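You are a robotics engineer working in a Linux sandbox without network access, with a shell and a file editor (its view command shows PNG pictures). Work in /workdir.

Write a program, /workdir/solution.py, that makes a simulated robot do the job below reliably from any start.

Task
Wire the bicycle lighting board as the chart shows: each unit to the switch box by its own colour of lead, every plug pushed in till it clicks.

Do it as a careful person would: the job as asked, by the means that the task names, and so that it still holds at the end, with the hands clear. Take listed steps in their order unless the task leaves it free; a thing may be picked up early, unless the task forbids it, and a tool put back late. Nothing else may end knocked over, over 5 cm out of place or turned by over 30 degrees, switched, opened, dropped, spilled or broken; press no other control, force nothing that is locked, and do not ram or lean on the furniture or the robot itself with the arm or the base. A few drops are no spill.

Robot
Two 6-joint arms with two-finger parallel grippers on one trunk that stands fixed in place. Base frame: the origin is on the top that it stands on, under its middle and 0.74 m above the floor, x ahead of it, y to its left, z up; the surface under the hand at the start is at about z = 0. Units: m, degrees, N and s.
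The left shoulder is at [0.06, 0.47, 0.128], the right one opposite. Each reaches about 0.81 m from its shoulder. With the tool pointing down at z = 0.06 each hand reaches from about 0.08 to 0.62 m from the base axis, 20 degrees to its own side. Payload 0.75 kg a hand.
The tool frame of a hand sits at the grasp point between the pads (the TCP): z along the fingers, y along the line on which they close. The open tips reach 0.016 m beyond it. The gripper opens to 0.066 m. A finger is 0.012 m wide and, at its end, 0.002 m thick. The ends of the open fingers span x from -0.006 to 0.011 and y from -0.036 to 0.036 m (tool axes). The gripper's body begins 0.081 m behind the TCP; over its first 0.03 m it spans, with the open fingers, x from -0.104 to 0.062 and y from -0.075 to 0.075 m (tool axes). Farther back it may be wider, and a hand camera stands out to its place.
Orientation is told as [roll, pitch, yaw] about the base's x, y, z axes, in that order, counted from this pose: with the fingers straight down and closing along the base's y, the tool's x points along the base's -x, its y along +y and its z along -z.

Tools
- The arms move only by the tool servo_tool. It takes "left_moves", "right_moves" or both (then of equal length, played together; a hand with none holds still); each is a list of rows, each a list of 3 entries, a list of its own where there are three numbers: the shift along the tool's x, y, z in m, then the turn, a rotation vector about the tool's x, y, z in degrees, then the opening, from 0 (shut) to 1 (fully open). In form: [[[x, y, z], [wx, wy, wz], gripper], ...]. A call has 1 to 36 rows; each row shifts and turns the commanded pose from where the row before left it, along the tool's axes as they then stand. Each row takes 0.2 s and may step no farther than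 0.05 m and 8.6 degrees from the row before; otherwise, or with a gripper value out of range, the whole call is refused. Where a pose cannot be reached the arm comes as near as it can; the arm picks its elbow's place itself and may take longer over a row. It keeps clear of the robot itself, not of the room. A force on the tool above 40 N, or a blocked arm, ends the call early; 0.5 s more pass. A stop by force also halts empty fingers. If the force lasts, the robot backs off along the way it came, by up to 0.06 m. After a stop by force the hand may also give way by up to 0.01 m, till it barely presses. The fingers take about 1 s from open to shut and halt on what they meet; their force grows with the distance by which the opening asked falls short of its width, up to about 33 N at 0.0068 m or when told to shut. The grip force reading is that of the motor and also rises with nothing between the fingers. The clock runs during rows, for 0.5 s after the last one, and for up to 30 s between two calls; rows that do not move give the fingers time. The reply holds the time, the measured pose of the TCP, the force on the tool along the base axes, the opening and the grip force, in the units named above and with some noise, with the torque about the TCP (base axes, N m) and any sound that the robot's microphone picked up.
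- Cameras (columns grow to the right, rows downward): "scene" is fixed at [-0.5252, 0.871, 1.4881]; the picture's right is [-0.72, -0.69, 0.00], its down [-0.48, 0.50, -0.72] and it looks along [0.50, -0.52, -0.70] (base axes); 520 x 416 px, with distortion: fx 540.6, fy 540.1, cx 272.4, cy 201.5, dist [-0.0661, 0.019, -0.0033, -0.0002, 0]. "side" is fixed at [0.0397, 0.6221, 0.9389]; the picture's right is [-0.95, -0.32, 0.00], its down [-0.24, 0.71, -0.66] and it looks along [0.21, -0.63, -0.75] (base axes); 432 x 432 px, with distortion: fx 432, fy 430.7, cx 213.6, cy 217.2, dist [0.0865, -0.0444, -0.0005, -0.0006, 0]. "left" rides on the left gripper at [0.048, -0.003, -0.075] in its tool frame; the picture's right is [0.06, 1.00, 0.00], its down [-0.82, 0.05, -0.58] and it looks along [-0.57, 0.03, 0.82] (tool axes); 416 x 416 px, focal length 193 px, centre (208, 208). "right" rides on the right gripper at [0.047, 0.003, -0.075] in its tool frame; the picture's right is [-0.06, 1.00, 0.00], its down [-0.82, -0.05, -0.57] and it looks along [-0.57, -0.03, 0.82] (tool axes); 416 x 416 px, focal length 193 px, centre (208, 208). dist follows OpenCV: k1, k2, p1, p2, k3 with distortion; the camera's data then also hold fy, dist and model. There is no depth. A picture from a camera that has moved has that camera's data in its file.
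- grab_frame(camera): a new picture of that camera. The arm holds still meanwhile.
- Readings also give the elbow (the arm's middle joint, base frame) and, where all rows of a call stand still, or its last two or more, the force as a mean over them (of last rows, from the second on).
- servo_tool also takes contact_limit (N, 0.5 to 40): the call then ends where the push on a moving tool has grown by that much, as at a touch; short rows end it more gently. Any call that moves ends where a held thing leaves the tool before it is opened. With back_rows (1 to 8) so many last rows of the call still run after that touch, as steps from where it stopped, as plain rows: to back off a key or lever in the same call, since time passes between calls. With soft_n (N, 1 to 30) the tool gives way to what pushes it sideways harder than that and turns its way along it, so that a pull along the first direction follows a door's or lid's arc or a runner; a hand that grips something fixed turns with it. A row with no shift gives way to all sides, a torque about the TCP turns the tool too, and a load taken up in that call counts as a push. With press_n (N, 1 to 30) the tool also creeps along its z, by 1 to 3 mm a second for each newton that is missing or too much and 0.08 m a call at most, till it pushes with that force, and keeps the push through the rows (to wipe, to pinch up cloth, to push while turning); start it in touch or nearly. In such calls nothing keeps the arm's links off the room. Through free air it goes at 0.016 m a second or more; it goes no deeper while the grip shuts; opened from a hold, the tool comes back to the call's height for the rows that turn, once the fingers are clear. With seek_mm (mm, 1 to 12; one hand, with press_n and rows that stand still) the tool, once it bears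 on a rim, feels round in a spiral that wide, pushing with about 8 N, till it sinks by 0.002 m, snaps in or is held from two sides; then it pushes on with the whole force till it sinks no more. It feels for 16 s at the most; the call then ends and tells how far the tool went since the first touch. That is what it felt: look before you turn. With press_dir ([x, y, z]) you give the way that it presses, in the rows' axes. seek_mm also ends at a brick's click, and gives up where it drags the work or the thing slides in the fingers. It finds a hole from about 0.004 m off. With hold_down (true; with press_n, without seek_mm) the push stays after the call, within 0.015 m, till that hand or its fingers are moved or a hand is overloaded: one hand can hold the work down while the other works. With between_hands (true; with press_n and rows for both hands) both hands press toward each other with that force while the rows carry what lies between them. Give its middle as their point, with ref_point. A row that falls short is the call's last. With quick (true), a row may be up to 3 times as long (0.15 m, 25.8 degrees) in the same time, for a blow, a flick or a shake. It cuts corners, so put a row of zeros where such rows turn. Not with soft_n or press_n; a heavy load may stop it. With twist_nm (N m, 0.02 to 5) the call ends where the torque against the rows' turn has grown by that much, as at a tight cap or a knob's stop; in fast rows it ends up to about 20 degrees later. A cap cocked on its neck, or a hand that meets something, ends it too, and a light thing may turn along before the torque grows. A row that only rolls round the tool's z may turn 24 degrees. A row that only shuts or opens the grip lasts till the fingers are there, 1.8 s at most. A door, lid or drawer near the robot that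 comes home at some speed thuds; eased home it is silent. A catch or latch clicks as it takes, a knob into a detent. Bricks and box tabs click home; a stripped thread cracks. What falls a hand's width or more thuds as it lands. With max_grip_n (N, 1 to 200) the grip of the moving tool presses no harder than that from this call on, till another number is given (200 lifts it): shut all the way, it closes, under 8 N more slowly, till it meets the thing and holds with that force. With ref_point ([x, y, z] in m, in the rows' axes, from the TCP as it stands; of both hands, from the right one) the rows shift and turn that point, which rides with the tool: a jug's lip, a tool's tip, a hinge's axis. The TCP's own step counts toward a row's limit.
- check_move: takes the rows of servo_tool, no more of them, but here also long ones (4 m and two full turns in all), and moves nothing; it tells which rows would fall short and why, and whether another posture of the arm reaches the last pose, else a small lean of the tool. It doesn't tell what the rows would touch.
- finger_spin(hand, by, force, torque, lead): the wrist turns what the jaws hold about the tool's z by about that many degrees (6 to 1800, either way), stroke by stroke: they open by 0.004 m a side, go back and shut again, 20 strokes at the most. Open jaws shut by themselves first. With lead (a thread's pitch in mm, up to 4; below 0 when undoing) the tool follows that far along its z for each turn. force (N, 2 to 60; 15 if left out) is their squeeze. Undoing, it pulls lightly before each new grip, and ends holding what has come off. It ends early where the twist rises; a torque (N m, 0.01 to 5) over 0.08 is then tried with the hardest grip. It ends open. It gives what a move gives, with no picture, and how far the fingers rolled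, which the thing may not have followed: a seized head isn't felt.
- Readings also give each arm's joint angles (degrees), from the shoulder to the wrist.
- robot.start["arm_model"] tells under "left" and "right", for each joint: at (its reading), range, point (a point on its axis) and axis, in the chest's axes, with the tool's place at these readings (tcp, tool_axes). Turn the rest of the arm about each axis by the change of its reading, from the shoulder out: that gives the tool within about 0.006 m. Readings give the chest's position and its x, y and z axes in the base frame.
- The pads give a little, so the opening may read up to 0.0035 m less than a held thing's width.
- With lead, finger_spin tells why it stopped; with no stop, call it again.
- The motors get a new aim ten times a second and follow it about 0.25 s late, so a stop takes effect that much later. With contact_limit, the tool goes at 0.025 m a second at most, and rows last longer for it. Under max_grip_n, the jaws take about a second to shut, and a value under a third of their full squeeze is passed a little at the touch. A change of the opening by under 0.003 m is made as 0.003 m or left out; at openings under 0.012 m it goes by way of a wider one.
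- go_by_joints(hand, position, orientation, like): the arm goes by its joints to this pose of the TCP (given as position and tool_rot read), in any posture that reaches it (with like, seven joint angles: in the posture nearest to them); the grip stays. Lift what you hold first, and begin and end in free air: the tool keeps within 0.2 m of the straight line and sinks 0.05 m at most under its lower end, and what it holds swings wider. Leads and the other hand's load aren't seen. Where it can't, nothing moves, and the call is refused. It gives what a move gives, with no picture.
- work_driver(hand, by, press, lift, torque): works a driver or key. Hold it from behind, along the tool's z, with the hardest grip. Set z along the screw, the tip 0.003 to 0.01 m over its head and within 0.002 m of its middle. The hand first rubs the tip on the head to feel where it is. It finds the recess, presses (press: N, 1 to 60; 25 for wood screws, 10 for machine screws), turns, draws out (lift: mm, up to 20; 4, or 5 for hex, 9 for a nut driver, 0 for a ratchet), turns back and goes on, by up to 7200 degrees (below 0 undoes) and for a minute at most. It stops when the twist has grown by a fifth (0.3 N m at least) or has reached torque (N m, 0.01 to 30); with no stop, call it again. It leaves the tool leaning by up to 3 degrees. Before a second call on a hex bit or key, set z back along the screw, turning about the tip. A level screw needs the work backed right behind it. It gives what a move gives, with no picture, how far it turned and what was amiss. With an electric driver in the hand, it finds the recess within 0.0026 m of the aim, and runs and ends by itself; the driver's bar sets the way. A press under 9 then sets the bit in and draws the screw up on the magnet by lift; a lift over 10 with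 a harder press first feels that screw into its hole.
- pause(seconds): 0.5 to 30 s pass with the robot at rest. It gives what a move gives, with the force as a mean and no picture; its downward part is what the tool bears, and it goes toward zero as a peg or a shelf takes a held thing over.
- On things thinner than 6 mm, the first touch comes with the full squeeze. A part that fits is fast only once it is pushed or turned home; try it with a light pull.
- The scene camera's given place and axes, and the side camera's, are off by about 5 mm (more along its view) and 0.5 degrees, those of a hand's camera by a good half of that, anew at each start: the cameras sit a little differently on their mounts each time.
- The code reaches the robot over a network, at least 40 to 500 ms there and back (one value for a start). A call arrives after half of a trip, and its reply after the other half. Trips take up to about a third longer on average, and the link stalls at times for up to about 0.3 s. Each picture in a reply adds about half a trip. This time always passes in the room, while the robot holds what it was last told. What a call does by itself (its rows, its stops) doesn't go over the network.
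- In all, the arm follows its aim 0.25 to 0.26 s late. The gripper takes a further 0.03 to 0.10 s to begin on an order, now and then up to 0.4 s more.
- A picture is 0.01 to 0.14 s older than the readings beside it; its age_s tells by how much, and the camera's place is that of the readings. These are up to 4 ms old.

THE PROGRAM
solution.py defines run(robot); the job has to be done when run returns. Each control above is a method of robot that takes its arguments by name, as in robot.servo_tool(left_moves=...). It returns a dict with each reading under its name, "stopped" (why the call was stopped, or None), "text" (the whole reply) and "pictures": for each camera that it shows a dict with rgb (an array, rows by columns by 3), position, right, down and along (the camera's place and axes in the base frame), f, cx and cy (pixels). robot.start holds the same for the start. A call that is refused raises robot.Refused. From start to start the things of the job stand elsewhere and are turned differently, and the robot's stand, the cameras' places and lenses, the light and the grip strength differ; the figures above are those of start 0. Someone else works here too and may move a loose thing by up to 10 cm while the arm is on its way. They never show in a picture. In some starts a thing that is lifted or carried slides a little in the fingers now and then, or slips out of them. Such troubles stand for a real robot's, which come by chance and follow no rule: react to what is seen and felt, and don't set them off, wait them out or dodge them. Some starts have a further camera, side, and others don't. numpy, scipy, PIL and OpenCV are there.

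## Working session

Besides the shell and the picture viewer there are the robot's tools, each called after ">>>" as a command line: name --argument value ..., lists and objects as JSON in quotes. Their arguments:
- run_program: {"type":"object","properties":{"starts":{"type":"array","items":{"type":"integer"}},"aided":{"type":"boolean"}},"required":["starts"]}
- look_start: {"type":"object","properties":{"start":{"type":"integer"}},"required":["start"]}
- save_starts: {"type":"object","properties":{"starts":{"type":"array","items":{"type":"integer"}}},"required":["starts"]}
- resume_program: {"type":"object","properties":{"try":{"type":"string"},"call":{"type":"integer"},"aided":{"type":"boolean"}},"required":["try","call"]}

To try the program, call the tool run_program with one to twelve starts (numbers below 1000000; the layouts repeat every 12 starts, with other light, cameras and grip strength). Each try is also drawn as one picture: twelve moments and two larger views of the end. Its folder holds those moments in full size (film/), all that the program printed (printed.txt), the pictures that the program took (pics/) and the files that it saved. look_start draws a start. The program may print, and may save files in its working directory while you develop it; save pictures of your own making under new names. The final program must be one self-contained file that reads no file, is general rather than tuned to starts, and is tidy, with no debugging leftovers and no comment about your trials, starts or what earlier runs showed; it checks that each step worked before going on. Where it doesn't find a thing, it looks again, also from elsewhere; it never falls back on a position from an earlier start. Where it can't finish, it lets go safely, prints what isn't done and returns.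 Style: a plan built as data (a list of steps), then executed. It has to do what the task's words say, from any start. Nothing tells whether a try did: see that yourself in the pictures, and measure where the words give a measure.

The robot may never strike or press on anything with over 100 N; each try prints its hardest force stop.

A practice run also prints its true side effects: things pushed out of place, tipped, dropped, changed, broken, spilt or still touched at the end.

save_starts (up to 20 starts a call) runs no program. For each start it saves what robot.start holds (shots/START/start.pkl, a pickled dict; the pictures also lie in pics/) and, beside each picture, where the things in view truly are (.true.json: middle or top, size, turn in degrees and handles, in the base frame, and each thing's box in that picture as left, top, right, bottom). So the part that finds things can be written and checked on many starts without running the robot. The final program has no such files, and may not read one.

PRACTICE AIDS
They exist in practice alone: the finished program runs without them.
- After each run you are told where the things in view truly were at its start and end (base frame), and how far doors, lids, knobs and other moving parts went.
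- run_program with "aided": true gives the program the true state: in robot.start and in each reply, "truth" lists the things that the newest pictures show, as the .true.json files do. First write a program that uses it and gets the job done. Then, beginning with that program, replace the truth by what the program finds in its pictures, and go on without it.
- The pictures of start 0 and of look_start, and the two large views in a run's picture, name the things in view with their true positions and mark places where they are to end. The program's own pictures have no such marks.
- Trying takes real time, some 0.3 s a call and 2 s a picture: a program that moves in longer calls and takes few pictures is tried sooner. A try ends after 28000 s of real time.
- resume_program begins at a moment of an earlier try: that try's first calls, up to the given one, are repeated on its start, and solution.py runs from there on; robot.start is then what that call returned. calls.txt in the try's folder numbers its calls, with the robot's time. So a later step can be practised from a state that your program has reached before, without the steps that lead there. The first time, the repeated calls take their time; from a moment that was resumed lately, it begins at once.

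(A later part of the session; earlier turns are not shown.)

```bash
cd /workdir/dev; sed -n 271,530p p6_job.py; cat brief.py
```

```text
            spot = np.r_[point[:2], BARREL_R, yaw, 0]
            roll = self.easy_roll(lambda roll: grip_pose(spot, self.hold.tilt, roll), ROLLS[:3])
            if roll is not None:
                return spot, roll
        raise Trouble("there is no place to lay a plug down")

    def put_down(self, near, yaw, nearest_x=-0.08, but=None):
        """Lays the held plug on a free spot and lets go of it; returns the spot."""
        hand, hold = self.hand, self.hold
        spot, roll = self.free_spot(hold.colour, near, yaw, nearest_x, but)
        rot = attitude(yaw, hold.tilt, roll)
        position = spot[:3] + 0.003 * UP - rot @ hold.centre
        log('put down', hold.colour, (spot[:2] * 1e3).round(), round(np.degrees(yaw)))
        hand.travel(position + 0.025 * UP, rot, height=max(0.055, hand.pose()[0][2]))
        hand.lower(position, rot)
        self.let_go()
        self.ground.plugs[hold.colour].append(spot)
        return spot

    def let_go(self):
        hand, self.hold = self.hand, None
        hand.grip(max(PICK_OPENING, hand.opening))
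        position, rot = hand.pose()
        hand.move((position - 0.04 * rot[:, 2], rot), pace=0.012)

    def shift(self, colour, plug, nearest_x=-0.08, but=None):
        """Moves a plug to a free spot and turns it some way toward the board."""
        reverse = self.is_backward(plug)
        self.pick(colour, plug, reverse)
        yaw = wrap(plug[3])
        yaw -= np.clip(yaw, *np.radians([-90, 90] if reverse else [-30, 30]))
        return self.put_down(plug, yaw + np.pi * reverse, nearest_x, but)

    def clear_way(self, colour):
        """Moves the plugs of other leads back that this lead would cover or drag along."""
        for _ in range(3):
            movers = in_the_way(colour, self.wiring[colour], self.loose(), self.pins())
            movers = [(other, plug) for other, plug in movers if self.count["aside", other] < 6]
            if not movers:
                return
            for other, plug in movers:
                self.count["aside", other] += 1
                self.shift(other, self.sight(other, plug), PARK_X, other)
            self.survey()

    def measure(self):
        """Looks at the held plug; returns how far it sits ahead of and beside its expected place, and its rise."""
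        camera, hold = self.hand.picture(), self.hold
        position, rot = self.hand.pose()
        sure, local = colour_maps(camera)[hold.colour], camera.within(position, rot @ hold.level.T)
        start = np.r_[hold.level @ hold.centre, 0, 0]
        fit, score = climb(lambda poses: plug_fit(local, sure, poses), start, [0.002, 0.0015, 0, 0, 0.05], rounds=9)
        note('held', cam=camera.__dict__, pose=(position, rot), hold=dict(hold.__dict__))
        log('in hand', ((fit - start)[:2] * 1e3).round(1), np.degrees(fit[4]).round(1), round(score, 2), self.hand.width)
        if not 0.009 < self.hand.width < 0.0118 or score < 0.12 or abs(fit[0] - start[0]) > 0.008 or abs(fit[4]) > np.radians(14):
            raise Trouble(f"the {hold.colour} plug does not sit well in the fingers")
        return fit[0] - start[0], fit[1]

    def push(self, place, miss, ahead):
        """Presses the held plug into its socket till it clicks; returns how deep its pin went."""
        hand, lift = self.hand, 0.0
        hand.heard -= CLICKS
        trace = []
        for force, height in PUSHES:
            for _ in range(3 if 7 <= force <= 11 else 1):
                lift = np.clip(lift - 600 * (miss()[2] - height), -5, 5)
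                position, rot = place(miss()[0] + 0.001)
                push = np.array([force if force > 20 else min(force, hand.strength()), 0, lift])
                stopped = hand.move((position + height * UP, rot), push=push, wait=3)
                trace.append(f"{force}:{(miss() * 1e3).round(1)}{np.round(hand.force).astype(int)}")
                if stopped or hand.heard & CLICKS or abs(miss()[2]) < 0.001:
                    break
            depth = miss()[0] + ahead
            if stopped or hand.heard & CLICKS or (force >= 13 and depth < 0.002) or depth > 1.5 * PIN_LENGTH:
                break
        log('PUSH', bool(hand.heard & {'snap'}), round(depth * 1e3, 1), ' '.join(trace))
        position, rot = hand.pose()
        hand.move((position - 0.001 * AHEAD, rot), push=np.zeros(3), wait=1)
        return PIN_LENGTH if hand.heard & CLICKS else min(depth, 0.8 * PIN_LENGTH)

    def aim(self, name, height=AIM_HEIGHTS[0]):
        """Functions for the tool's pose with the pin at a depth in a socket, and for the pin's place from its mouth."""
        hold, socket = self.hold, socket_point(name) + height * UP

        def place(depth, roll):
            rot = attitude(0, hold.tilt, roll)
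            return socket + depth * AHEAD - rot @ hold.tip, rot

        def miss():
            position, rot = self.hand.pose()
            return position + rot @ hold.tip - socket

        roll = self.easy_roll(lambda roll: place(PIN_LENGTH, roll))
        if roll is None:
            raise Trouble(f"the {name} socket is out of reach")
        return lambda depth: place(depth, roll), miss

    def insert(self, name):
        """Carries the held plug to a socket and pushes it in."""
        hand, hold = self.hand, self.hold
        anchors = [anchor_of(other) for other in self.wiring[hold.colour] if other in self.filled]
        for height in AIM_HEIGHTS:
            place, miss = self.aim(name, height)
            here, (position, rot) = hand.pose()[0], place(-0.09)
            crosses = anchors and (here[1] - anchors[0][1]) * (position[1] - anchors[0][1]) < 0
            hand.travel(position + 0.025 * UP, rot, via=arch(here, position, anchors[0]) if crosses else ())
            log('carried', bool(crosses))
            if "pop" in hand.heard:
                raise Trouble("a plug was pulled out")
            ahead, hold.tip[1] = self.measure()
            self.finger_y.append(hold.tip[1])
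            hand.go(place(-0.03 - ahead), place(-0.016 - ahead), pace=0.012, wait=1)
            for depth in (-0.010, -0.006, -0.003):
                hand.go(place(depth - ahead), pace=0.003, wait=1)
            log('approach', name, (miss() * 1e3).round(1))
            depth = self.push(place, miss, ahead)
            if depth > 0.003:
                self.filled[name] = self.tried[name] = hold.colour
                self.let_go()
                return depth == PIN_LENGTH
            hand.go(place(-0.02), pace=0.006)
        raise Trouble(f"the pin did not find the {name} socket")

    def next_pair(self, colour):
        """The plug and the socket to join next."""
        sockets = self.free_sockets(colour)
        for view in VIEWS:
            if len(self.ground.plugs[colour]) < len(sockets):
                self.look_down(*view)
        if not self.ground.plugs[colour]:
            self.tug(colour, self.ground.far_end(colour, [anchor_of(name) for name in self.wiring[colour] if name in self.filled]))
            raise Trouble(f"no loose {colour} plug was in sight")
        return first_pair(self.ground.plugs[colour], sockets)[:2]

    def plug_in(self, colour):
        """Puts the next plug of a lead into its socket; one that lies badly or has failed before is first laid anew."""
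        plug, name = self.next_pair(colour)
        log('PLUG', colour, name)
        self.count["try", name] += 1
        plug = self.sight(colour, plug)
        if self.count["try", name] % 4 == 0 or not self.grasp_for(plug + [0, 0, 0, np.pi * self.is_backward(plug), 0]):
            self.tug(colour, plug[:3] - 0.07 * heading(plug[3]))
            raise Trouble(f"a {colour} plug had to be drawn clear")
        if self.count["try", name] > 1 and plug[0] > -0.17:
            plug = self.sight(colour, self.shift(colour, plug, -0.2))
        for _ in range(2):
            if self.is_crowded(plug) or self.is_backward(plug):
                plug = self.sight(colour, self.shift(colour, plug))
        self.pick(colour, plug)
        self.measure()
        clicked = self.insert(name)
        self.ground.plugs[colour] = []
        if clicked:
            self.home.add(name)
        if not clicked or "pop" in self.hand.heard:
            self.check()

    def press(self, name, gap):
        """Pushes a plug that stands off the face home, with the fingers behind its barrel."""
        hand, plug = self.hand, np.r_[socket_point(name) - (BARREL_HALF + gap) * AHEAD, 0, 0]
        position, rot = grip_pose(plug, TILTS[0], 0, 0.021)
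        self.hold = Hold(self.tried[name], plug, position + 0.006 * rot[:, 2], rot)
        self.hold.tip[1] = np.median(self.finger_y)
        place, miss = self.aim(name)
        self.hold, (position, rot) = None, place(PIN_LENGTH - gap)
        hand.travel(position - 0.04 * rot[:, 2], rot, opening=PICK_OPENING)
        for back in (0.015, 0.005, 0.0):
            hand.go((position - back * rot[:, 2], rot), pace=0.008, wait=1)
        hand.grip(0.0)
        log('PRESS', name, gap, hand.width)
        if hand.width > 0.002:
            self.push(place, miss, 0)
        self.let_go()

    def seat(self, name, camera):
        """How far the plug in a socket stands off the face, or None; a doubtful one is also looked at from both sides."""
        views = [seat_gap(camera, colour_maps(camera)[self.tried[name]], name)]
        if views[0][0] > SEATED_GAP or views[0][1] < 0.45:
            cameras = [self.look_down(-0.06, SOCKETS[name] + side) for side in (-0.06, 0.05)]
            views += [seat_gap(camera, colour_maps(camera)[self.tried[name]], name) for camera in cameras]
        gap, score = np.median(views, 0)
        log('SEAT', name, [(round(float(g) * 1e3, 1), round(float(s), 2)) for g, s in views])
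        return gap if score > 0.25 and gap < 0.9 * PIN_LENGTH else None

    def check(self):
        """Makes sure that every plug put in so far is still there, and presses home those that stand off."""
        self.hand.heard.discard("pop")
        gaps, missing, seen_to = {}, [], -np.inf
        for name in sorted(self.tried, key=SOCKETS.get):
            if SOCKETS[name] > seen_to:
                y = min(SOCKETS[name] + 0.07, max(SOCKETS[other] for other in self.tried))
                camera, seen_to = self.look_down(-0.06, y), y + 0.08
            gaps[name] = self.seat(name, camera)
        for name, gap in gaps.items():
            while gap is not None and gap > SEATED_GAP and self.count["press", name] < 4:
                self.count["press", name] += 1
                self.press(name, gap)
                gap = self.seat(name, self.look_down(-0.06, SOCKETS[name]))
            self.home.discard(name)
            if gap is None:
                missing += [name] if self.filled.pop(name, None) else []
                continue
            self.filled[name] = self.tried[name]
            if gap <= SEATED_GAP:
                self.home.add(name)
        if missing:
            raise Trouble("no plug is in " + ", ".join(missing))

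    def recover(self):
        """Frees the hand after a step that went wrong."""
        hand = self.hand
        try:
            if self.hold and hand.width > 0.006:
                position, rot = hand.pose()
                self.put_down(position, angles_of(rot)[0], -0.12)
                return
        except Trouble as trouble:
            log('TROUBLE in recovery', trouble)
        self.let_go()

    def park(self):
        self.hand.travel(*pose_of(-0.15, -0.2, 0.3), opening=OPEN)

    def plan(self):
        """The steps that are left, as (action, arguments)."""
        self.survey()
        plugs, pins = self.loose(), self.pins()
        begun = [colour for colour in self.wiring if len(self.free_sockets(colour)) == 1]
        others = [colour for colour in self.wiring if len(self.free_sockets(colour)) == 2]
        order = min((begun + list(rest) for rest in permutations(others)), key=lambda order: effort(order, self.wiring, plugs, pins))
        log('ORDER', order)
        steps = []
        for colour in order:
            steps += [(self.clear_way, colour)] + [(self.plug_in, colour)] * len(self.free_sockets(colour))
            steps += [(self.survey,)] if colour != order[-1] else []
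        return steps + [(self.check,)]


def run(robot):
    job = Job(robot)
    job.find_board()
    for _ in range(20):
        try:
            if "pop" in job.hand.heard:
                job.check()
            for action, *arguments in job.plan():
                action(*arguments)
            break
        except Trouble as trouble:
            log('TROUBLE', trouble)
            job.recover()
    job.park()
    left = [name for name in SOCKETS if name not in job.home]
    if left:
        print("Not plugged in:", ", ".join(left))
# usage: brief.py run [from to] : compact log
import sys,re
run=sys.argv[1]; lo,hi=(int(sys.argv[2]),int(sys.argv[3])) if len(sys.argv)>3 else (0,99999)
full=len(sys.argv)>4
out=[]
for l in open(f'/workdir/runs/{run}/log.txt'):
    m=re.match(r'\[(\d+)\] +(.*)',l)
    if not m: continue
    k,t=int(m[1]),m[2].replace('np.float64','')
    if not lo<=k<=hi or t.startswith(('look','face')) or t=='TEXT heard: snap': continue
    if t.startswith('PUSH') and not full:
        tr=re.findall(r'(\d+):(\[[^\]]*\])(\[[^\]]*\])',t); t=t.split(' 1:')[0]+' '+' '.join(f'{a}:{b}' for a,b,c in tr[-2:])
    if t.startswith('SURVEY') and not full: t='SURVEY '+t[t.rindex('}')+1:]
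    if not full and (t.startswith(('down','approach','hover','grip')) or t in('crowd [0, 0]','carried False','SURVEY []')): continue
    if not full and t.startswith('SEAT ') and t.count('(')==1: t=t[5:]
    t=re.sub(r'\s+',' ',t).replace('[ ','[')
    if t.startswith(('PLUG','TROUBLE','ORDER','SEAT','PRESS','put down')) or full: out.append(f'\n{k} {t[:400 if full else 330]}')
    else: out.append(' | '+t[:110])
print(''.join(out))
```

>>> run_program --starts '[24,15,16,17]' --aided true

```text
start 24: the program ran to its end; ended at 859 s after 569 calls; force stops 0; side effects: none; picture: runs/018_start24/film.png
truly, at the start (base frame, m): blue lead middle [0.184, 0.035, 0.004]; blue plug middle [0.279, 0.079, 0.006], turned 98.0 degrees; blue plug middle [0.286, 0.015, 0.006], turned 98.0 degrees; black lead middle [0.263, 0.034, 0.003]; black plug middle [0.367, 0.021, 0.006], turned 65.0 degrees; black plug middle [0.34, -0.037, 0.006], turned 65.0 degrees; white lead middle [0.237, -0.114, 0.003]; white plug middle [0.338, -0.141, 0.006], turned 57.0 degrees; white plug middle [0.303, -0.195, 0.006], turned 57.0 degrees; yellow lead middle [0.202, -0.274, 0.003]; yellow plug middle [0.305, -0.254, 0.006], turned 83.0 degrees; yellow plug middle [0.297, -0.318, 0.006], turned 83.0 degrees; red lead middle [0.261, -0.452, 0.003]; red plug middle [0.359, -0.419, 0.006], turned 91.0 degrees; red plug middle [0.36, -0.483, 0.006], turned 91.0 degrees; bell leaflet middle [0.572, 0.37, 0.133], turned -90.0 degrees
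truly, at the end (base frame, m): blue lead middle [0.328, -0.298, 0.023]; blue plug middle [0.399, -0.375, 0.046], turned 91.0 degrees; blue plug middle [0.4, -0.191, 0.045], turned 91.0 degrees; black lead middle [0.309, -0.011, 0.023]; black plug middle [0.4, 0.06, 0.046], turned 90.0 degrees; black plug middle [0.4, -0.083, 0.045], turned 91.0 degrees; white lead middle [0.332, -0.341, 0.023]; white plug middle [0.4, -0.445, 0.044], turned 90.0 degrees; white plug middle [0.4, -0.227, 0.045], turned 90.0 degrees; yellow lead middle [0.309, -0.224, 0.022]; yellow plug middle [0.4, -0.155, 0.045], turned 90.0 degrees; yellow plug middle [0.399, -0.3, 0.045], turned 90.0 degrees; red lead middle [0.321, -0.055, 0.025]; red plug middle [0.399, -0.119, 0.045], turned 91.0 degrees; red plug middle [0.4, -0.015, 0.045], turned 91.0 degrees; bell leaflet middle [0.572, 0.37, 0.133], turned -90.0 degrees

start 15: the program ran to its end; ended at 804 s after 581 calls; force stops 0; side effects: none; picture: runs/018_start15/film.png
truly, at the start (base frame, m): blue lead middle [0.167, 0.05, 0.003]; blue plug middle [0.27, 0.037, 0.006], turned 65.0 degrees; blue plug middle [0.243, -0.021, 0.006], turned 65.0 degrees; black lead middle [0.268, -0.105, 0.003]; black plug middle [0.362, -0.061, 0.006], turned 97.0 degrees; black plug middle [0.37, -0.124, 0.006], turned 97.0 degrees; white lead middle [0.231, -0.206, 0.003]; white plug middle [0.324, -0.159, 0.006], turned 99.0 degrees; white plug middle [0.334, -0.222, 0.006], turned 99.0 degrees; yellow lead middle [0.193, -0.29, 0.003]; yellow plug middle [0.292, -0.256, 0.006], turned 91.0 degrees; yellow plug middle [0.293, -0.32, 0.006], turned 91.0 degrees; red lead middle [0.265, -0.331, 0.004]; red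 plug middle [0.364, -0.296, 0.006], turned 93.0 degrees; red plug middle [0.364, -0.36, 0.006], turned 94.0 degrees; thumb lever middle [0.246, 0.386, 0.056], turned to -0.0 degrees (shut 0.0, open 24.0)
truly, at the end (base frame, m): blue lead middle [0.326, -0.298, 0.022]; blue plug middle [0.4, -0.375, 0.045], turned 90.0 degrees; blue plug middle [0.4, -0.191, 0.045], turned 91.0 degrees; black lead middle [0.308, -0.01, 0.024]; black plug middle [0.4, 0.06, 0.045], turned 91.0 degrees; black plug middle [0.4, -0.083, 0.045], turned 91.0 degrees; white lead middle [0.333, -0.342, 0.022]; white plug middle [0.399, -0.445, 0.044], turned 89.0 degrees; white plug middle [0.4, -0.227, 0.045], turned 90.0 degrees; yellow lead middle [0.309, -0.225, 0.021]; yellow plug middle [0.4, -0.155, 0.045], turned 90.0 degrees; yellow plug middle [0.399, -0.3, 0.044], turned 91.0 degrees; red lead middle [0.318, -0.065, 0.026]; red plug middle [0.4, -0.119, 0.045], turned 90.0 degrees; red plug middle [0.4, -0.015, 0.045], turned 90.0 degrees; thumb lever middle [0.246, 0.386, 0.056], turned to -0.0 degrees (shut 0.0, open 24.0)
truly, parts that move: thumb lever turns from 0 (shut) to 24 (open) degrees: -0 at the start, -0 to -0 on the way, -0 at the end

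start 16: the program ran to its end; ended at 941 s after 566 calls; force stops 0; side effects: none; picture: runs/018_start16/film.png
truly, at the start (base frame, m): blue lead middle [0.23, 0.018, 0.003]; blue plug middle [0.312, 0.083, 0.006], turned 111.0 degrees; blue plug middle [0.334, 0.023, 0.006], turned 111.0 degrees; black lead middle [0.182, -0.098, 0.003]; black plug middle [0.276, -0.052, 0.006], turned 98.0 degrees; black plug middle [0.285, -0.116, 0.006], turned 97.0 degrees; white lead middle [0.263, -0.162, 0.003]; white plug middle [0.367, -0.147, 0.006], turned 80.0 degrees; white plug middle [0.356, -0.21, 0.006], turned 80.0 degrees; yellow lead middle [0.177, -0.3, 0.003]; yellow plug middle [0.271, -0.255, 0.006], turned 98.0 degrees; yellow plug middle [0.279, -0.318, 0.006], turned 98.0 degrees; red lead middle [0.258, -0.385, 0.003]; red plug middle [0.359, -0.359, 0.006], turned 87.0 degrees; red plug middle [0.355, -0.423, 0.006], turned 87.0 degrees; thumb lever middle [0.246, 0.386, 0.056], turned to -0.0 degrees (shut 0.0, open 24.0)
truly, at the end (base frame, m): blue lead middle [0.329, -0.299, 0.023]; blue plug middle [0.4, -0.375, 0.045], turned 90.0 degrees; blue plug middle [0.4, -0.191, 0.045], turned 90.0 degrees; black lead middle [0.308, -0.009, 0.023]; black plug middle [0.4, 0.06, 0.045], turned 90.0 degrees; black plug middle [0.4, -0.083, 0.045], turned 90.0 degrees; white lead middle [0.332, -0.342, 0.024]; white plug middle [0.4, -0.445, 0.045], turned 90.0 degrees; white plug middle [0.399, -0.227, 0.045], turned 90.0 degrees; yellow lead middle [0.309, -0.225, 0.022]; yellow plug middle [0.399, -0.155, 0.045], turned 91.0 degrees; yellow plug middle [0.4, -0.3, 0.045], turned 90.0 degrees; red lead middle [0.322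, -0.053, 0.026]; red plug middle [0.4, -0.119, 0.045], turned 90.0 degrees; red plug middle [0.4, -0.015, 0.045], turned 89.0 degrees; thumb lever middle [0.246, 0.386, 0.056], turned to -0.0 degrees (shut 0.0, open 24.0)
truly, parts that move: thumb lever turns from 0 (shut) to 24 (open) degrees: -0 at the start, -0 to -0 on the way, -0 at the end

start 17: the program ran to its end; ended at 832 s after 572 calls; force stops 0; side effects: none; picture: runs/018_start17/film.png
truly, at the start (base frame, m): blue lead middle [0.204, 0.059, 0.003]; blue plug middle [0.306, 0.041, 0.006], turned 62.0 degrees; blue plug middle [0.276, -0.016, 0.006], turned 62.0 degrees; black lead middle [0.261, -0.098, 0.003]; black plug middle [0.345, -0.036, 0.006], turned 108.0 degrees; black plug middle [0.365, -0.097, 0.006], turned 109.0 degrees; white lead middle [0.19, -0.172, 0.003]; white plug middle [0.292, -0.149, 0.006], turned 86.0 degrees; white plug middle [0.285, -0.212, 0.006], turned 83.0 degrees; yellow lead middle [0.183, -0.287, 0.003]; yellow plug middle [0.279, -0.247, 0.006], turned 95.0 degrees; yellow plug middle [0.284, -0.31, 0.006], turned 95.0 degrees; red lead middle [0.262, -0.431, 0.003]; red plug middle [0.366, -0.424, 0.006], turned 76.0 degrees; red plug middle [0.351, -0.486, 0.006], turned 76.0 degrees; thumb lever middle [0.246, 0.386, 0.056], turned to -0.0 degrees (shut 0.0, open 24.0)
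truly, at the end (base frame, m): blue lead middle [0.329, -0.3, 0.024]; blue plug middle [0.4, -0.375, 0.046], turned 91.0 degrees; blue plug middle [0.4, -0.191, 0.045], turned 91.0 degrees; black lead middle [0.308, -0.009, 0.022]; black plug middle [0.4, 0.06, 0.044], turned 90.0 degrees; black plug middle [0.4, -0.083, 0.045], turned 90.0 degrees; white lead middle [0.332, -0.342, 0.023]; white plug middle [0.4, -0.445, 0.045], turned 90.0 degrees; white plug middle [0.399, -0.227, 0.044], turned 91.0 degrees; yellow lead middle [0.309, -0.224, 0.021]; yellow plug middle [0.4, -0.155, 0.044], turned 90.0 degrees; yellow plug middle [0.399, -0.3, 0.044], turned 90.0 degrees; red lead middle [0.321, -0.055, 0.026]; red plug middle [0.4, -0.119, 0.044], turned 90.0 degrees; red plug middle [0.4, -0.015, 0.045], turned 91.0 degrees; thumb lever middle [0.246, 0.386, 0.056], turned to -0.0 degrees (shut 0.0, open 24.0)
truly, parts that move: thumb lever turns from 0 (shut) to 24 (open) degrees: -0 at the start, -0 to -0 on the way, -0 at the end
```

```bash
cd /workdir/dev; for s in 24 15 16 17; do echo "== $s"; python3 brief.py 018_start$s | cut -c1-260; done
```

```text
== 24
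 | SURVEY []
29 ORDER ['black', 'red', 'yellow', 'blue', 'white'] | crowd [0, 54]
42 put down blue [-235. 235.] 0 | crowd [0, 4]
63 put down blue [-235. 165.] 0 | SURVEY []
83 PLUG black DYN | in hand [0.6 -1.3] -4.0 0.41 0.0107 | in hand [0.5 -1.6] -2.1 0.38 0.0107 | PUSH True 10.3 15:[5.8 -0.3 0.2] 17:[9.8 -0.6 1. ]
119 PLUG black DYNAMO | in hand [1.2 -1.3] -1.7 0.34 0.0107 | in hand [1. -1.4] -2.9 0.36 0.0107 | PUSH True 10.8 19:[5.6 -0.3 -0.1] 19:[9.8 -0.7 0.6] | SURVEY []
178 put down white [-235. 15.] -3 | SURVEY []
198 PLUG red BATT | in hand [0.3 -1.2] -0.9 0.41 0.0107 | in hand [0.8 -1.3] 0.6 0.41 0.0107 | PUSH True 9.8 15:[5.1 0.3 0.2] 17:[9. -0.1 0.1]
242 PLUG red BATTERY | in hand [-0.6 -1.3] -4.2 0.49 0.0107 | carried True | in hand [-0.7 -1.3] -3.8 0.42 0.0107 | PUSH True 10.0 15:[6.4 0.3 -0.1] 17:[10.6 -0.1 -0.2] | SURVEY []
301 put down white [-235. -35.] 0 | SURVEY []
321 PLUG yellow HEAD | in hand [0.7 -1.2] -2.0 0.46 0.0104 | in hand [1.2 -1.3] 0.3 0.42 0.0104 | PUSH True 11.3 13:[5.7 0.4 0.1] 15:[10.2 -0. 0.4]
358 PLUG yellow HEADLAMP | in hand [0.2 -1.2] -1.3 0.48 0.0107 | in hand [0.4 -1.2] -0.9 0.38 0.0107 | PUSH True 10.4 15:[6.3 0.2 -0.7] 17:[10. -0. 1.] | SURVEY []
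404 PLUG blue TAIL | in hand [0.8 -1.4] -2.0 0.47 0.0107 | in hand [0.6 -1.2] -3.0 0.44 0.0107 | PUSH True 9.9 17:[5.1 0.1 -0.2] 19:[9.3 -0.2 0.7]
445 PLUG blue TAIL LAMP | in hand [1.9 -1.3] -2.5 0.5 0.0107 | carried True | in hand [1.8 -1.2] -3.9 0.47 0.0107 | PUSH True 9.4 15:[4.4 0.3 -0.5] 17:[7.6 0.1 1.5] | SURVEY []
490 PLUG white HORN | in hand [0.6 -1.2] 3.6 0.46 0.0107 | in hand [0.3 -1.4] 4.4 0.39 0.0107 | PUSH True 9.2 13:[5.5 0.4 -0.6] 15:[8.9 -0.1 -0.4]
527 PLUG white HORN UNIT | in hand [3.9 -1.1] 0.2 0.43 0.0107 | carried True | in hand [3.4 -1. ] 1.1 0.4 0.0107 | PUSH True 10.9 19:[5.7 0.3 -0.5] 19:[7.4 0.3 -0.5] | HORN UNIT [(-0.5, 0.82)] | TAIL LAMP [(0.0, 0.69)] | HEADLAMP [(0.5, 0.65)] | HORN [(0.0, 0.
== 15
 | SURVEY [('red', 'yellow')]
29 ORDER ['black', 'red', 'yellow', 'blue', 'white']
42 put down blue [-235. 195.] 0
63 put down blue [-235. 145.] 0 | SURVEY [('red', 'yellow')]
83 PLUG black DYNAMO | in hand [1.9 -0.8] -2.3 0.34 0.0102 | in hand [2. -1.] -3.5 0.34 0.0102 | PUSH True 11.3 19:[5.3 0.3 -1.2] 19:[9.3 -0.1 0.9]
121 PLUG black DYN | in hand [0.4 -1.1] -3.7 0.36 0.0106 | in hand [0.2 -1.3] -4.3 0.29 0.0106 | PUSH True 10.4 17:[6. 0. 0.7] 19:[10.1 -0.3 0.5] | SURVEY [('red', 'yellow')]
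179 put down white [-235. -5.] 0 | SURVEY [('red', 'yellow')]
212 put down white [-235. 55.] 13 | SURVEY [('red', 'yellow')]
232 PLUG red BATT | in hand [0.6 -1.2] -0.6 0.41 0.0102 | in hand [1.5 -1.3] 0.5 0.41 0.0102 | PUSH True 11.7 15:[6.3 0. -0.3] 17:[10.3 -0.1 0.1]
266 PLUG red BATTERY | in hand [0.6 -1.2] -2.7 0.48 0.0106 | carried True | in hand [0.7 -1.3] -4.5 0.42 0.0102 | PUSH True 10.1 15:[5. -0.1 0.4] 17:[9.3 -0.1 0.5] | SURVEY []
323 put down white [-235. -65.] 0 | SURVEY []
343 PLUG yellow HEAD | in hand [0.6 -1.1] -2.3 0.47 0.0106 | in hand [1.5 -1.2] 3.6 0.41 0.0106 | PUSH True 11.3 13:[5.5 0.3 -0.1] 15:[9.8 0.1 0.1]
380 PLUG yellow HEADLAMP | in hand [-0.2 -1.3] -1.9 0.49 0.0102 | in hand [0. -1.2] -0.2 0.37 0.0102 | PUSH True 8.7 13:[6. 0.1 -0.2] 15:[8.7 0.2 -0.2] | SURVEY []
423 PLUG blue TAIL | in hand [0.9 -1.2] -2.7 0.47 0.0102 | in hand [1. -1.2] -3.6 0.48 0.0102 | PUSH True 9.7 15:[4.5 -0.3 -0.1] 17:[8.8 -0. -0.1]
461 PLUG blue TAIL LAMP | in hand [2.4 -1.1] -1.3 0.41 0.0102 | carried True | in hand [2.5 -1.2] -4.2 0.43 0.0102 | PUSH True 9.8 15:[4.4 -0.2 -0.2] 17:[7.3 -0.1 0.4] | SURVEY []
505 PLUG white HORN | in hand [-0. -1.] 0.6 0.47 0.0102 | in hand [-0.3 -1. ] 1.2 0.42 0.0102 | PUSH True 9.8 15:[5.6 0.2 0.3] 17:[10.1 0.2 0.4]
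543 PLUG white HORN UNIT | in hand [2.3 -1.1] 0.4 0.37 0.0106 | carried True | in hand [2.2 -0.9] 0.5 0.37 0.0106 | PUSH True 8.7 13:[3.4 0.2 -1. ] 15:[6.6 0.3 0.7] | HORN UNIT [(1.0, 0.8)] | TAIL LAMP [(0.0, 0.69)] | HEADLAMP [(2.0, 0.64)] | HORN [(0.0, 0.78)
== 16
 | SURVEY []
29 ORDER ['black', 'red', 'yellow', 'blue', 'white']
42 put down blue [-235. 235.] 0
63 put down blue [-235. 175.] 0 | SURVEY []
83 PLUG black DYNAMO | in hand [1.7 -1.8] -4.1 0.38 0.0105 | in hand [2.2 -1.8] -2.5 0.31 0.0105 | PUSH True 10.6 15:[4.1 -0. 0.7] 17:[8.4 -0.3 0.5]
121 PLUG black DYN | crowd [0, 9] | crowd [0, 9] | crowd [0, 9] | in hand [-0. -1.6] -4.2 0.42 0.0107 | in hand [0.2 -1.7] -5.2 0.25 0.0107 | PUSH True 10.6 15:[5.6 0.1 0.1] 17:[10.4 -0.1 0.2] | SURVEY []
178 put down white [-235. 5.] 0 | SURVEY []
198 PLUG red BATT | in hand [-0.1 -1.5] -2.0 0.4 0.0105 | in hand [0.5 -1.7] -0.2 0.38 0.0105 | PUSH True 10.2 15:[5.6 0.1 0.7] 17:[9.7 -0.2 0.7]
242 PLUG red BATTERY | in hand [-0.1 -1.8] -4.8 0.47 0.0105 | carried True | in hand [0.2 -1.7] -5.4 0.4 0.0105 | PUSH True 10.7 15:[6.6 0. 0.2] 17:[10.6 0. 0.1] | SURVEY []
299 put down white [-235. -45.] 0 | SURVEY [('yellow', 'white')]
319 PLUG yellow HEAD | in hand [0.5 -1.7] -3.0 0.44 0.0105 | in hand [1.5 -1.8] 3.4 0.36 0.0105 | PUSH True 10.9 15:[5.8 -0.4 0.2] 17:[9.4 -0.3 0.3]
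357 PLUG yellow HEADLAMP | in hand [-0.4 -1.8] -2.0 0.44 0.0105 | in hand [0.1 -1.8] -0.9 0.36 0.0105 | PUSH True 10.8 15:[6.8 -0.2 0.2] 17:[10.7 -0.3 0.4] | SURVEY []
401 PLUG blue TAIL | in hand [2.7 -1.8] -3.0 0.41 0.0105 | in hand [2.7 -1.7] -3.1 0.38 0.0105 | PUSH True 10.8 17:[4. -0.1 -0.6] 19:[8.1 -0.2 -0.3]
446 PLUG blue TAIL LAMP | in hand [4.3 -1.8] -2.7 0.42 0.0107 | carried True | in hand [4. -1.7] -3.3 0.42 0.0107 | PUSH True 11.3 13:[5.8 0.1 -0.4] 15:[7.3 -0.1 -0.4] | SURVEY []
489 PLUG white HORN | in hand [0.5 -1.8] 2.4 0.42 0.0107 | in hand [0.5 -1.8] 1.3 0.42 0.0107 | PUSH True 9.4 13:[6.1 0.2 -0.1] 15:[8.9 -0. 0.2]
526 PLUG white HORN UNIT | in hand [3. -1.9] 2.8 0.35 0.0107 | carried True | in hand [3. -1.5] 1.0 0.34 0.0107 | PUSH True 11.5 17:[6.1 0.1 0.4] 19:[8.5 0. 0.5] | HORN UNIT [(-0.5, 0.77)] | TAIL LAMP [(-0.5, 0.67)] | HEADLAMP [(0.5, 0.6)] | HORN [(1.0, 0.73)]
== 17
 | SURVEY []
29 ORDER ['black', 'red', 'yellow', 'blue', 'white']
42 put down blue [-235. 195.] 0
52 TROUBLE a blue plug is no longer where it was | SURVEY []
66 ORDER ['black', 'red', 'yellow', 'blue', 'white']
79 put down blue [-235. 145.] 0 | SURVEY []
99 PLUG black DYNAMO | in hand [0.9 -1.3] -0.9 0.39 0.0104 | in hand [1.5 -1.3] -2.2 0.32 0.0104 | PUSH True 10.0 17:[4.2 0.6 -0.5] 19:[8.5 -0.3 0.9]
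136 PLUG black DYN | in hand [1.2 -1.1] -3.4 0.38 0.0106 | in hand [1.1 -1.1] -4.4 0.21 0.0106 | PUSH True 10.3 13:[4.7 -0. 0.4] 15:[9.2 0.1 0.4] | SURVEY []
192 put down white [-235. 5.] 0 | SURVEY []
212 PLUG red BATT | in hand [-0.2 -1. ] -1.4 0.42 0.0104 | in hand [0.3 -1. ] -0.0 0.38 0.0104 | PUSH True 10.6 17:[6.4 0. -0.3] 19:[10.3 0.2 -0.1]
250 PLUG red BATTERY | in hand [-0.1 -1. ] -3.1 0.49 0.0106 | carried True | in hand [0.3 -1. ] -0.7 0.43 0.0106 | PUSH True 10.5 15:[6.1 0.2 0.5] 17:[10.3 -0. 0.7] | SURVEY []
307 put down white [-235. -55.] 0 | SURVEY []
327 PLUG yellow HEAD | in hand [0.5 -0.9] -3.2 0.46 0.0104 | in hand [1.1 -1. ] 2.8 0.37 0.0104 | PUSH True 10.6 15:[5.5 0.2 -0.4] 17:[9.4 0.2 -0. ]
365 PLUG yellow HEADLAMP | in hand [-0.6 -1. ] -1.6 0.48 0.0106 | in hand [-0.2 -0.9] -0.8 0.37 0.0106 | PUSH True 9.2 15:[6.6 0.1 -1. ] 17:[9.5 -0. -0. ] | SURVEY []
409 PLUG blue TAIL | in hand [2.1 -1.1] -2.1 0.46 0.0104 | in hand [2. -1.1] -4.3 0.34 0.0104 | PUSH True 9.8 19:[3.6 -0.4 0.5] 19:[7.7 -0. 0.4]
449 PLUG blue TAIL LAMP | in hand [3.7 -1.1] -2.2 0.43 0.0104 | carried True | in hand [4.1 -1. ] -1.9 0.46 0.0106 | PUSH True 10.2 15:[2.3 0.1 0.1] 17:[6. 0.1 1.7] | SURVEY []
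494 PLUG white HORN | in hand [0.7 -1.1] 1.3 0.45 0.0104 | in hand [0.5 -1.1] 1.0 0.4 0.0104 | PUSH True 10.0 13:[6. -0.1 -0.2] 15:[9.5 0.1 -0.1]
531 PLUG white HORN UNIT | in hand [2.9 -1. ] -1.0 0.41 0.0106 | carried True | in hand [2.6 -0.9] -0.6 0.34 0.0106 | PUSH True 10.1 19:[3.4 0.1 -0.6] 19:[7.5 0.3 1.1] | HORN UNIT [(-0.5, 0.82)] | TAIL LAMP [(-0.5, 0.69)] | HEADLAMP [(1.0, 0.65)] | HORN [(0.5,
```

View /workdir/runs/018_start24/film.png

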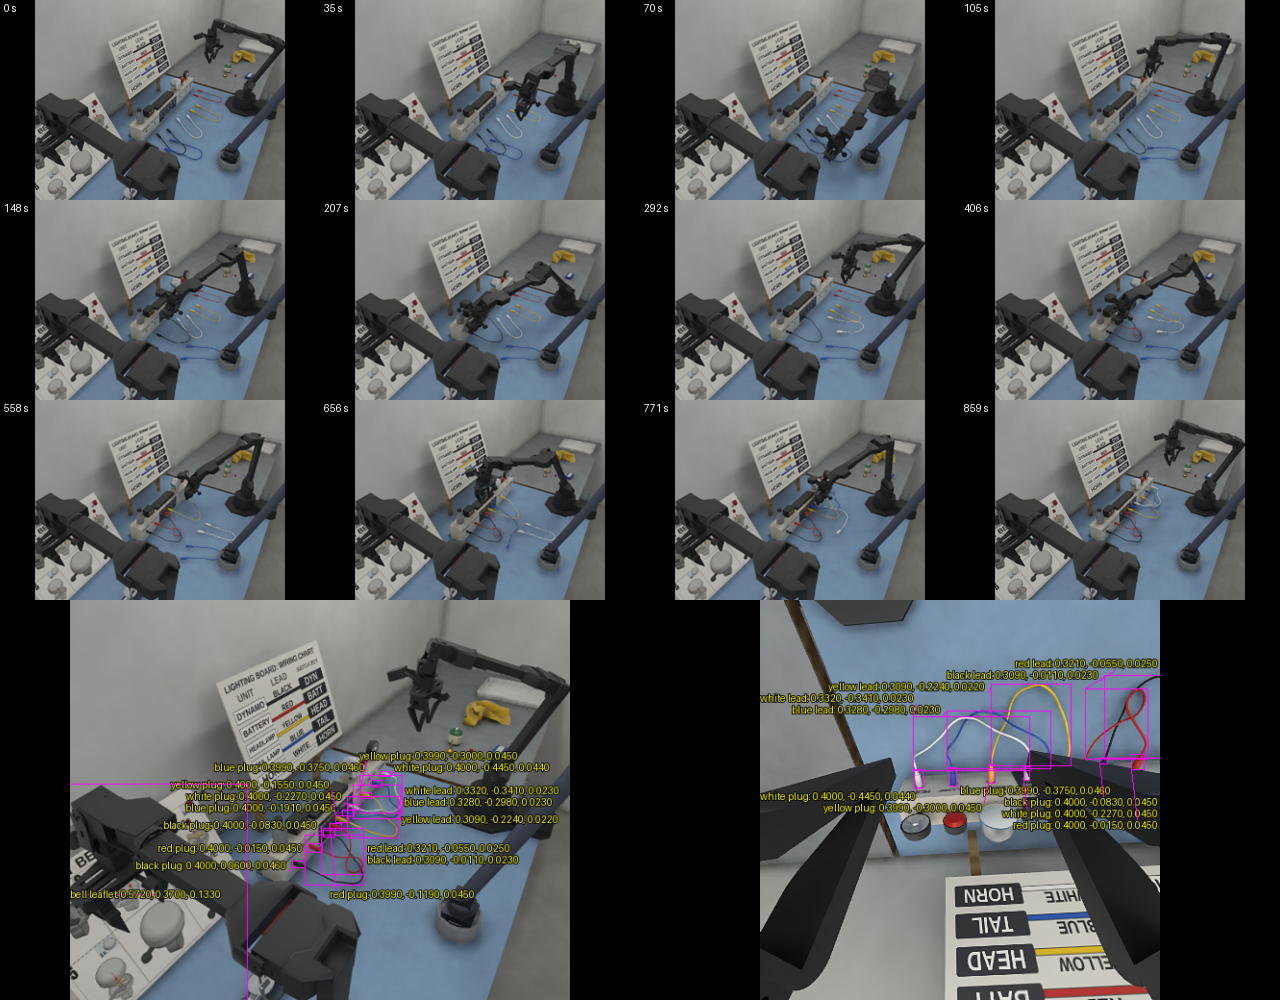

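```bash
cd /workdir/dev; python3 brief.py 018_start17 20 80 full | cut -c1-420; cat pics.py; python3 pics.py 018_start17 3 1 - 44-52
```

```text
29 SURVEY {'black': [(-68, 118, 19), (-48, 58, 18)], 'red': [(-63, -330, -14), (-47, -268, -14)], 'yellow': [(-134, -92, 4), (-129, -156, 4)], 'blue': [(-107, 196, -28), (-137, 139, -28)], 'white': [(-121, 6, -3), (-128, -57, -6)]} []
29 ORDER ['black', 'red', 'yellow', 'blue', 'white']
31 crowd [0, 0]
33 hover blue [-107. 196.] -29 [-0.5 0.5] 1 0.58
40 down [0.1 -0.4 1.6] [-2.5 -7.8 3.5] aside [0. 0. 0.] [-28. 20. 10.]
41 grip 0.0106 [-3.2 0. 15.6] 20.2
42 put down blue [-235. 195.] 0
52 TROUBLE a blue plug is no longer where it was
66 SURVEY {'black': [(-68, 119, 18), (-47, 58, 18)], 'red': [(-63, -330, -13), (-47, -268, -14)], 'yellow': [(-134, -92, 4), (-129, -156, 4)], 'blue': [(-232, 194, -6), (-178, 151, 8)], 'white': [(-121, 6, -3), (-128, -57, -6)]} []
66 ORDER ['black', 'red', 'yellow', 'blue', 'white']
68 crowd [0, 0]
70 hover blue [-178. 151.] 7 [-0.3 0. ] 0 0.57
77 down [-0.6 0.4 0.3] [0.3 1. 2.1] aside [0. 0. 0.] [7. 20. 0.]
78 grip 0.0104 [-4.4 -0. 14.5] 20.0
79 put down blue [-235. 145.] 0
# usage: pics.py run cols scale crop(x0,y0,x1,y1 or -) call numbers...
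import sys,pickle,cv2,numpy as np
st,C,N=pickle.load(open(f'/workdir/runs/{sys.argv[1]}/log.pkl','rb'))
cols=int(sys.argv[2]); sc=float(sys.argv[3]); ims=[]
for a in sys.argv[5:]:
    if '-' in a: lo,hi=map(int,a.split('-')); ks=[k for k in range(lo,min(hi,len(C))+1) if C[k-1][0]=='grab_frame']
    else: ks=[int(a)]
    for k in ks:
        im=list(C[k-1][2]['pictures'].values())[0]['rgb'][...,::-1]
        if sys.argv[4]!='-':
            x0,y0,x1,y1=map(int,sys.argv[4].split(',')); im=im[y0:y1,x0:x1]
        im=cv2.resize(np.ascontiguousarray(im),None,fx=sc,fy=sc,interpolation=cv2.INTER_CUBIC); cv2.putText(im,str(k),(3,14),0,0.5,(0,255,255),1); ims.append(im)
h,w=ims[0].shape[:2]; ims=[cv2.resize(i,(w,h)) for i in ims]
while len(ims)%cols: ims.append(np.zeros_like(ims[0]))
cv2.imwrite('/workdir/dev/a.png',np.vstack([np.hstack(ims[i:i+cols]) for i in range(0,len(ims),cols)]))
```

>>> run_program --starts '[19,20,21,22,25]' --aided true

```text
start 19: the program ran to its end; ended at 931 s after 640 calls; force stops 0; side effects: none; picture: runs/019_start19/film.png
truly, at the start (base frame, m): blue lead middle [0.282, 0.092, 0.003]; blue plug middle [0.384, 0.07, 0.006], turned 60.0 degrees; blue plug middle [0.352, 0.015, 0.006], turned 60.0 degrees; black lead middle [0.241, -0.037, 0.003]; black plug middle [0.342, -0.064, 0.006], turned 57.0 degrees; black plug middle [0.307, -0.118, 0.006], turned 57.0 degrees; white lead middle [0.325, -0.191, 0.003]; white plug middle [0.424, -0.158, 0.006], turned 90.0 degrees; white plug middle [0.424, -0.222, 0.006], turned 90.0 degrees; yellow lead middle [0.215, -0.181, 0.003]; yellow plug middle [0.318, -0.193, 0.006], turned 65.0 degrees; yellow plug middle [0.291, -0.251, 0.006], turned 65.0 degrees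; red lead middle [0.278, -0.404, 0.003]; red plug middle [0.383, -0.404, 0.006], turned 72.0 degrees; red plug middle [0.363, -0.465, 0.006], turned 72.0 degrees; thumb lever middle [0.296, 0.386, 0.056], turned to -0.0 degrees (shut 0.0, open 24.0)
truly, at the end (base frame, m): blue lead middle [0.368, -0.292, 0.029]; blue plug middle [0.449, -0.375, 0.046], turned 91.0 degrees; blue plug middle [0.449, -0.191, 0.044], turned 91.0 degrees; black lead middle [0.362, 0.001, 0.025]; black plug middle [0.45, 0.06, 0.045], turned 90.0 degrees; black plug middle [0.45, -0.083, 0.044], turned 92.0 degrees; white lead middle [0.38, -0.342, 0.024]; white plug middle [0.45, -0.445, 0.046], turned 90.0 degrees; white plug middle [0.449, -0.227, 0.044], turned 90.0 degrees; yellow lead middle [0.359, -0.226, 0.023]; yellow plug middle [0.45, -0.155, 0.045], turned 90.0 degrees; yellow plug middle [0.449, -0.3, 0.045], turned 90.0 degrees; red lead middle [0.373, -0.057, 0.023]; red plug middle [0.45, -0.119, 0.045], turned 90.0 degrees; red plug middle [0.45, -0.015, 0.045], turned 91.0 degrees; thumb lever middle [0.296, 0.386, 0.056], turned to -0.0 degrees (shut 0.0, open 24.0)
truly, parts that move: thumb lever turns from 0 (shut) to 24 (open) degrees: -0 at the start, -0 to -0 on the way, -0 at the end

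start 20: the program ran to its end; ended at 722 s after 546 calls; force stops 0; side effects: none; picture: runs/019_start20/film.png
truly, at the start (base frame, m): blue lead middle [0.133, -0.021, 0.003]; blue plug middle [0.235, -0.001, 0.006], turned 83.0 degrees; blue plug middle [0.228, -0.064, 0.006], turned 83.0 degrees; black lead middle [0.247, -0.075, 0.003]; black plug middle [0.343, -0.035, 0.006], turned 94.0 degrees; black plug middle [0.348, -0.099, 0.006], turned 94.0 degrees; white lead middle [0.265, -0.171, 0.003]; white plug middle [0.367, -0.148, 0.006], turned 85.0 degrees; white plug middle [0.361, -0.211, 0.006], turned 85.0 degrees; yellow lead middle [0.176, -0.316, 0.003]; yellow plug middle [0.259, -0.253, 0.006], turned 110.0 degrees; yellow plug middle [0.281, -0.313, 0.006], turned 110.0 degrees; red lead middle [0.255, -0.452, 0.003]; red plug middle [0.327, -0.376, 0.006], turned 118.0 degrees; red plug middle [0.358, -0.433, 0.006], turned 118.0 degrees; thumb lever middle [0.246, 0.386, 0.056], turned to -0.0 degrees (shut 0.0, open 24.0)
truly, at the end (base frame, m): blue lead middle [0.327, -0.296, 0.023]; blue plug middle [0.399, -0.375, 0.045], turned 91.0 degrees; blue plug middle [0.4, -0.191, 0.045], turned 91.0 degrees; black lead middle [0.308, -0.01, 0.023]; black plug middle [0.4, 0.06, 0.045], turned 90.0 degrees; black plug middle [0.4, -0.083, 0.045], turned 90.0 degrees; white lead middle [0.335, -0.345, 0.023]; white plug middle [0.4, -0.445, 0.045], turned 90.0 degrees; white plug middle [0.399, -0.227, 0.045], turned 91.0 degrees; yellow lead middle [0.309, -0.224, 0.022]; yellow plug middle [0.4, -0.155, 0.045], turned 90.0 degrees; yellow plug middle [0.399, -0.3, 0.045], turned 91.0 degrees; red lead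 middle [0.322, -0.053, 0.025]; red plug middle [0.4, -0.119, 0.044], turned 90.0 degrees; red plug middle [0.4, -0.015, 0.044], turned 91.0 degrees; thumb lever middle [0.246, 0.386, 0.056], turned to -0.0 degrees (shut 0.0, open 24.0)
truly, parts that move: thumb lever turns from 0 (shut) to 24 (open) degrees: -0 at the start, -0 to -0 on the way, -0 at the end

start 21: the program ran to its end; ended at 1038 s after 595 calls; force stops 0; side effects: none; picture: runs/019_start21/film.png
truly, at the start (base frame, m): blue lead middle [0.32, 0.067, 0.003]; blue plug middle [0.42, 0.095, 0.006], turned 88.0 degrees; blue plug middle [0.417, 0.031, 0.006], turned 88.0 degrees; black lead middle [0.268, -0.031, 0.003]; black plug middle [0.37, -0.051, 0.006], turned 61.0 degrees; black plug middle [0.339, -0.107, 0.006], turned 61.0 degrees; white lead middle [0.309, -0.17, 0.004]; white plug middle [0.409, -0.139, 0.006], turned 85.0 degrees; white plug middle [0.403, -0.203, 0.006], turned 85.0 degrees; yellow lead middle [0.25, -0.262, 0.004]; yellow plug middle [0.331, -0.195, 0.006], turned 114.0 degrees; yellow plug middle [0.353, -0.255, 0.006], turned 108.0 degrees; red lead middle [0.3, -0.323, 0.003]; red plug middle [0.404, -0.323, 0.006], turned 72.0 degrees; red plug middle [0.385, -0.384, 0.006], turned 72.0 degrees; thumb lever middle [0.296, 0.386, 0.056], turned to -0.0 degrees (shut 0.0, open 24.0)
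truly, at the end (base frame, m): blue lead middle [0.374, -0.297, 0.025]; blue plug middle [0.449, -0.375, 0.045], turned 90.0 degrees; blue plug middle [0.45, -0.191, 0.045], turned 90.0 degrees; black lead middle [0.359, -0.004, 0.025]; black plug middle [0.45, 0.06, 0.045], turned 91.0 degrees; black plug middle [0.45, -0.083, 0.045], turned 90.0 degrees; white lead middle [0.381, -0.342, 0.021]; white plug middle [0.449, -0.445, 0.044], turned 90.0 degrees; white plug middle [0.45, -0.227, 0.044], turned 90.0 degrees; yellow lead middle [0.359, -0.227, 0.021]; yellow plug middle [0.45, -0.155, 0.045], turned 90.0 degrees; yellow plug middle [0.45, -0.3, 0.044], turned 90.0 degrees; red lead middle [0.369, -0.065, 0.024]; red plug middle [0.45, -0.119, 0.045], turned 89.0 degrees; red plug middle [0.449, -0.015, 0.044], turned 91.0 degrees; thumb lever middle [0.296, 0.386, 0.056], turned to -0.0 degrees (shut 0.0, open 24.0)
truly, parts that move: thumb lever turns from 0 (shut) to 24 (open) degrees: -0 at the start, -0 to -0 on the way, -0 at the end

start 22: the program ran to its end; ended at 898 s after 593 calls; force stops 0; side effects: none; picture: runs/019_start22/film.png
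truly, at the start (base frame, m): blue lead middle [0.161, -0.03, 0.003]; blue plug middle [0.263, -0.011, 0.006], turned 83.0 degrees; blue plug middle [0.255, -0.074, 0.006], turned 83.0 degrees; black lead middle [0.255, -0.093, 0.003]; black plug middle [0.346, -0.042, 0.006], turned 102.0 degrees; black plug middle [0.358, -0.104, 0.006], turned 100.0 degrees; white lead middle [0.253, -0.158, 0.004]; white plug middle [0.357, -0.168, 0.006], turned 70.0 degrees; white plug middle [0.333, -0.226, 0.006], turned 65.0 degrees; yellow lead middle [0.195, -0.315, 0.003]; yellow plug middle [0.295, -0.284, 0.006], turned 89.0 degrees; yellow plug middle [0.294, -0.348, 0.006], turned 89.0 degrees; red lead middle [0.261, -0.485, 0.003]; red plug middle [0.329, -0.406, 0.006], turned 122.0 degrees; red plug middle [0.362, -0.461, 0.006], turned 122.0 degrees; thumb lever middle [0.246, 0.386, 0.056], turned to -0.0 degrees (shut 0.0, open 24.0)
truly, at the end (base frame, m): blue lead middle [0.327, -0.297, 0.023]; blue plug middle [0.4, -0.375, 0.045], turned 90.0 degrees; blue plug middle [0.4, -0.191, 0.045], turned 90.0 degrees; black lead middle [0.308, -0.012, 0.023]; black plug middle [0.4, 0.06, 0.044], turned 90.0 degrees; black plug middle [0.4, -0.083, 0.044], turned 90.0 degrees; white lead middle [0.33, -0.341, 0.023]; white plug middle [0.399, -0.445, 0.045], turned 90.0 degrees; white plug middle [0.399, -0.227, 0.044], turned 90.0 degrees; yellow lead middle [0.309, -0.225, 0.022]; yellow plug middle [0.399, -0.155, 0.044], turned 91.0 degrees; yellow plug middle [0.4, -0.3, 0.045], turned 90.0 degrees; red lead middle [0.322, -0.055, 0.025]; red plug middle [0.4, -0.119, 0.044], turned 91.0 degrees; red plug middle [0.4, -0.015, 0.045], turned 90.0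 degrees; thumb lever middle [0.246, 0.386, 0.056], turned to -0.0 degrees (shut 0.0, open 24.0)
truly, parts that move: thumb lever turns from 0 (shut) to 24 (open) degrees: -0 at the start, -0 to -0 on the way, -0 at the end

start 25: the program ran to its end; ended at 801 s after 553 calls; force stops 0; side effects: none; picture: runs/019_start25/film.png
truly, at the start (base frame, m): blue lead middle [0.189, -0.001, 0.003]; blue plug middle [0.282, 0.046, 0.006], turned 99.0 degrees; blue plug middle [0.291, -0.017, 0.006], turned 99.0 degrees; black lead middle [0.186, -0.101, 0.003]; black plug middle [0.282, -0.061, 0.006], turned 99.0 degrees; black plug middle [0.287, -0.124, 0.006], turned 94.0 degrees; white lead middle [0.18, -0.195, 0.003]; white plug middle [0.273, -0.164, 0.006], turned 90.0 degrees; white plug middle [0.286, -0.226, 0.006], turned 87.0 degrees; yellow lead middle [0.233, -0.316, 0.003]; yellow plug middle [0.322, -0.261, 0.006], turned 104.0 degrees; yellow plug middle [0.337, -0.323, 0.006], turned 104.0 degrees; red lead middle [0.271, -0.404, 0.003]; red plug middle [0.374, -0.386, 0.006], turned 82.0 degrees; red plug middle [0.365, -0.449, 0.006], turned 82.0 degrees; bell leaflet middle [0.572, 0.37, 0.133], turned -90.0 degrees
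truly, at the end (base frame, m): blue lead middle [0.329, -0.299, 0.023]; blue plug middle [0.399, -0.375, 0.045], turned 90.0 degrees; blue plug middle [0.4, -0.191, 0.045], turned 90.0 degrees; black lead middle [0.308, -0.011, 0.023]; black plug middle [0.4, 0.06, 0.045], turned 91.0 degrees; black plug middle [0.4, -0.083, 0.045], turned 91.0 degrees; white lead middle [0.333, -0.342, 0.024]; white plug middle [0.4, -0.445, 0.045], turned 90.0 degrees; white plug middle [0.399, -0.227, 0.045], turned 91.0 degrees; yellow lead middle [0.309, -0.225, 0.022]; yellow plug middle [0.4, -0.155, 0.045], turned 91.0 degrees; yellow plug middle [0.4, -0.3, 0.045], turned 90.0 degrees; red lead middle [0.317, -0.065, 0.029]; red plug middle [0.4, -0.119, 0.045], turned 90.0 degrees; red plug middle [0.4, -0.015, 0.046], turned 91.0 degrees; bell leaflet middle [0.572, 0.37, 0.133], turned -90.0 degrees
```

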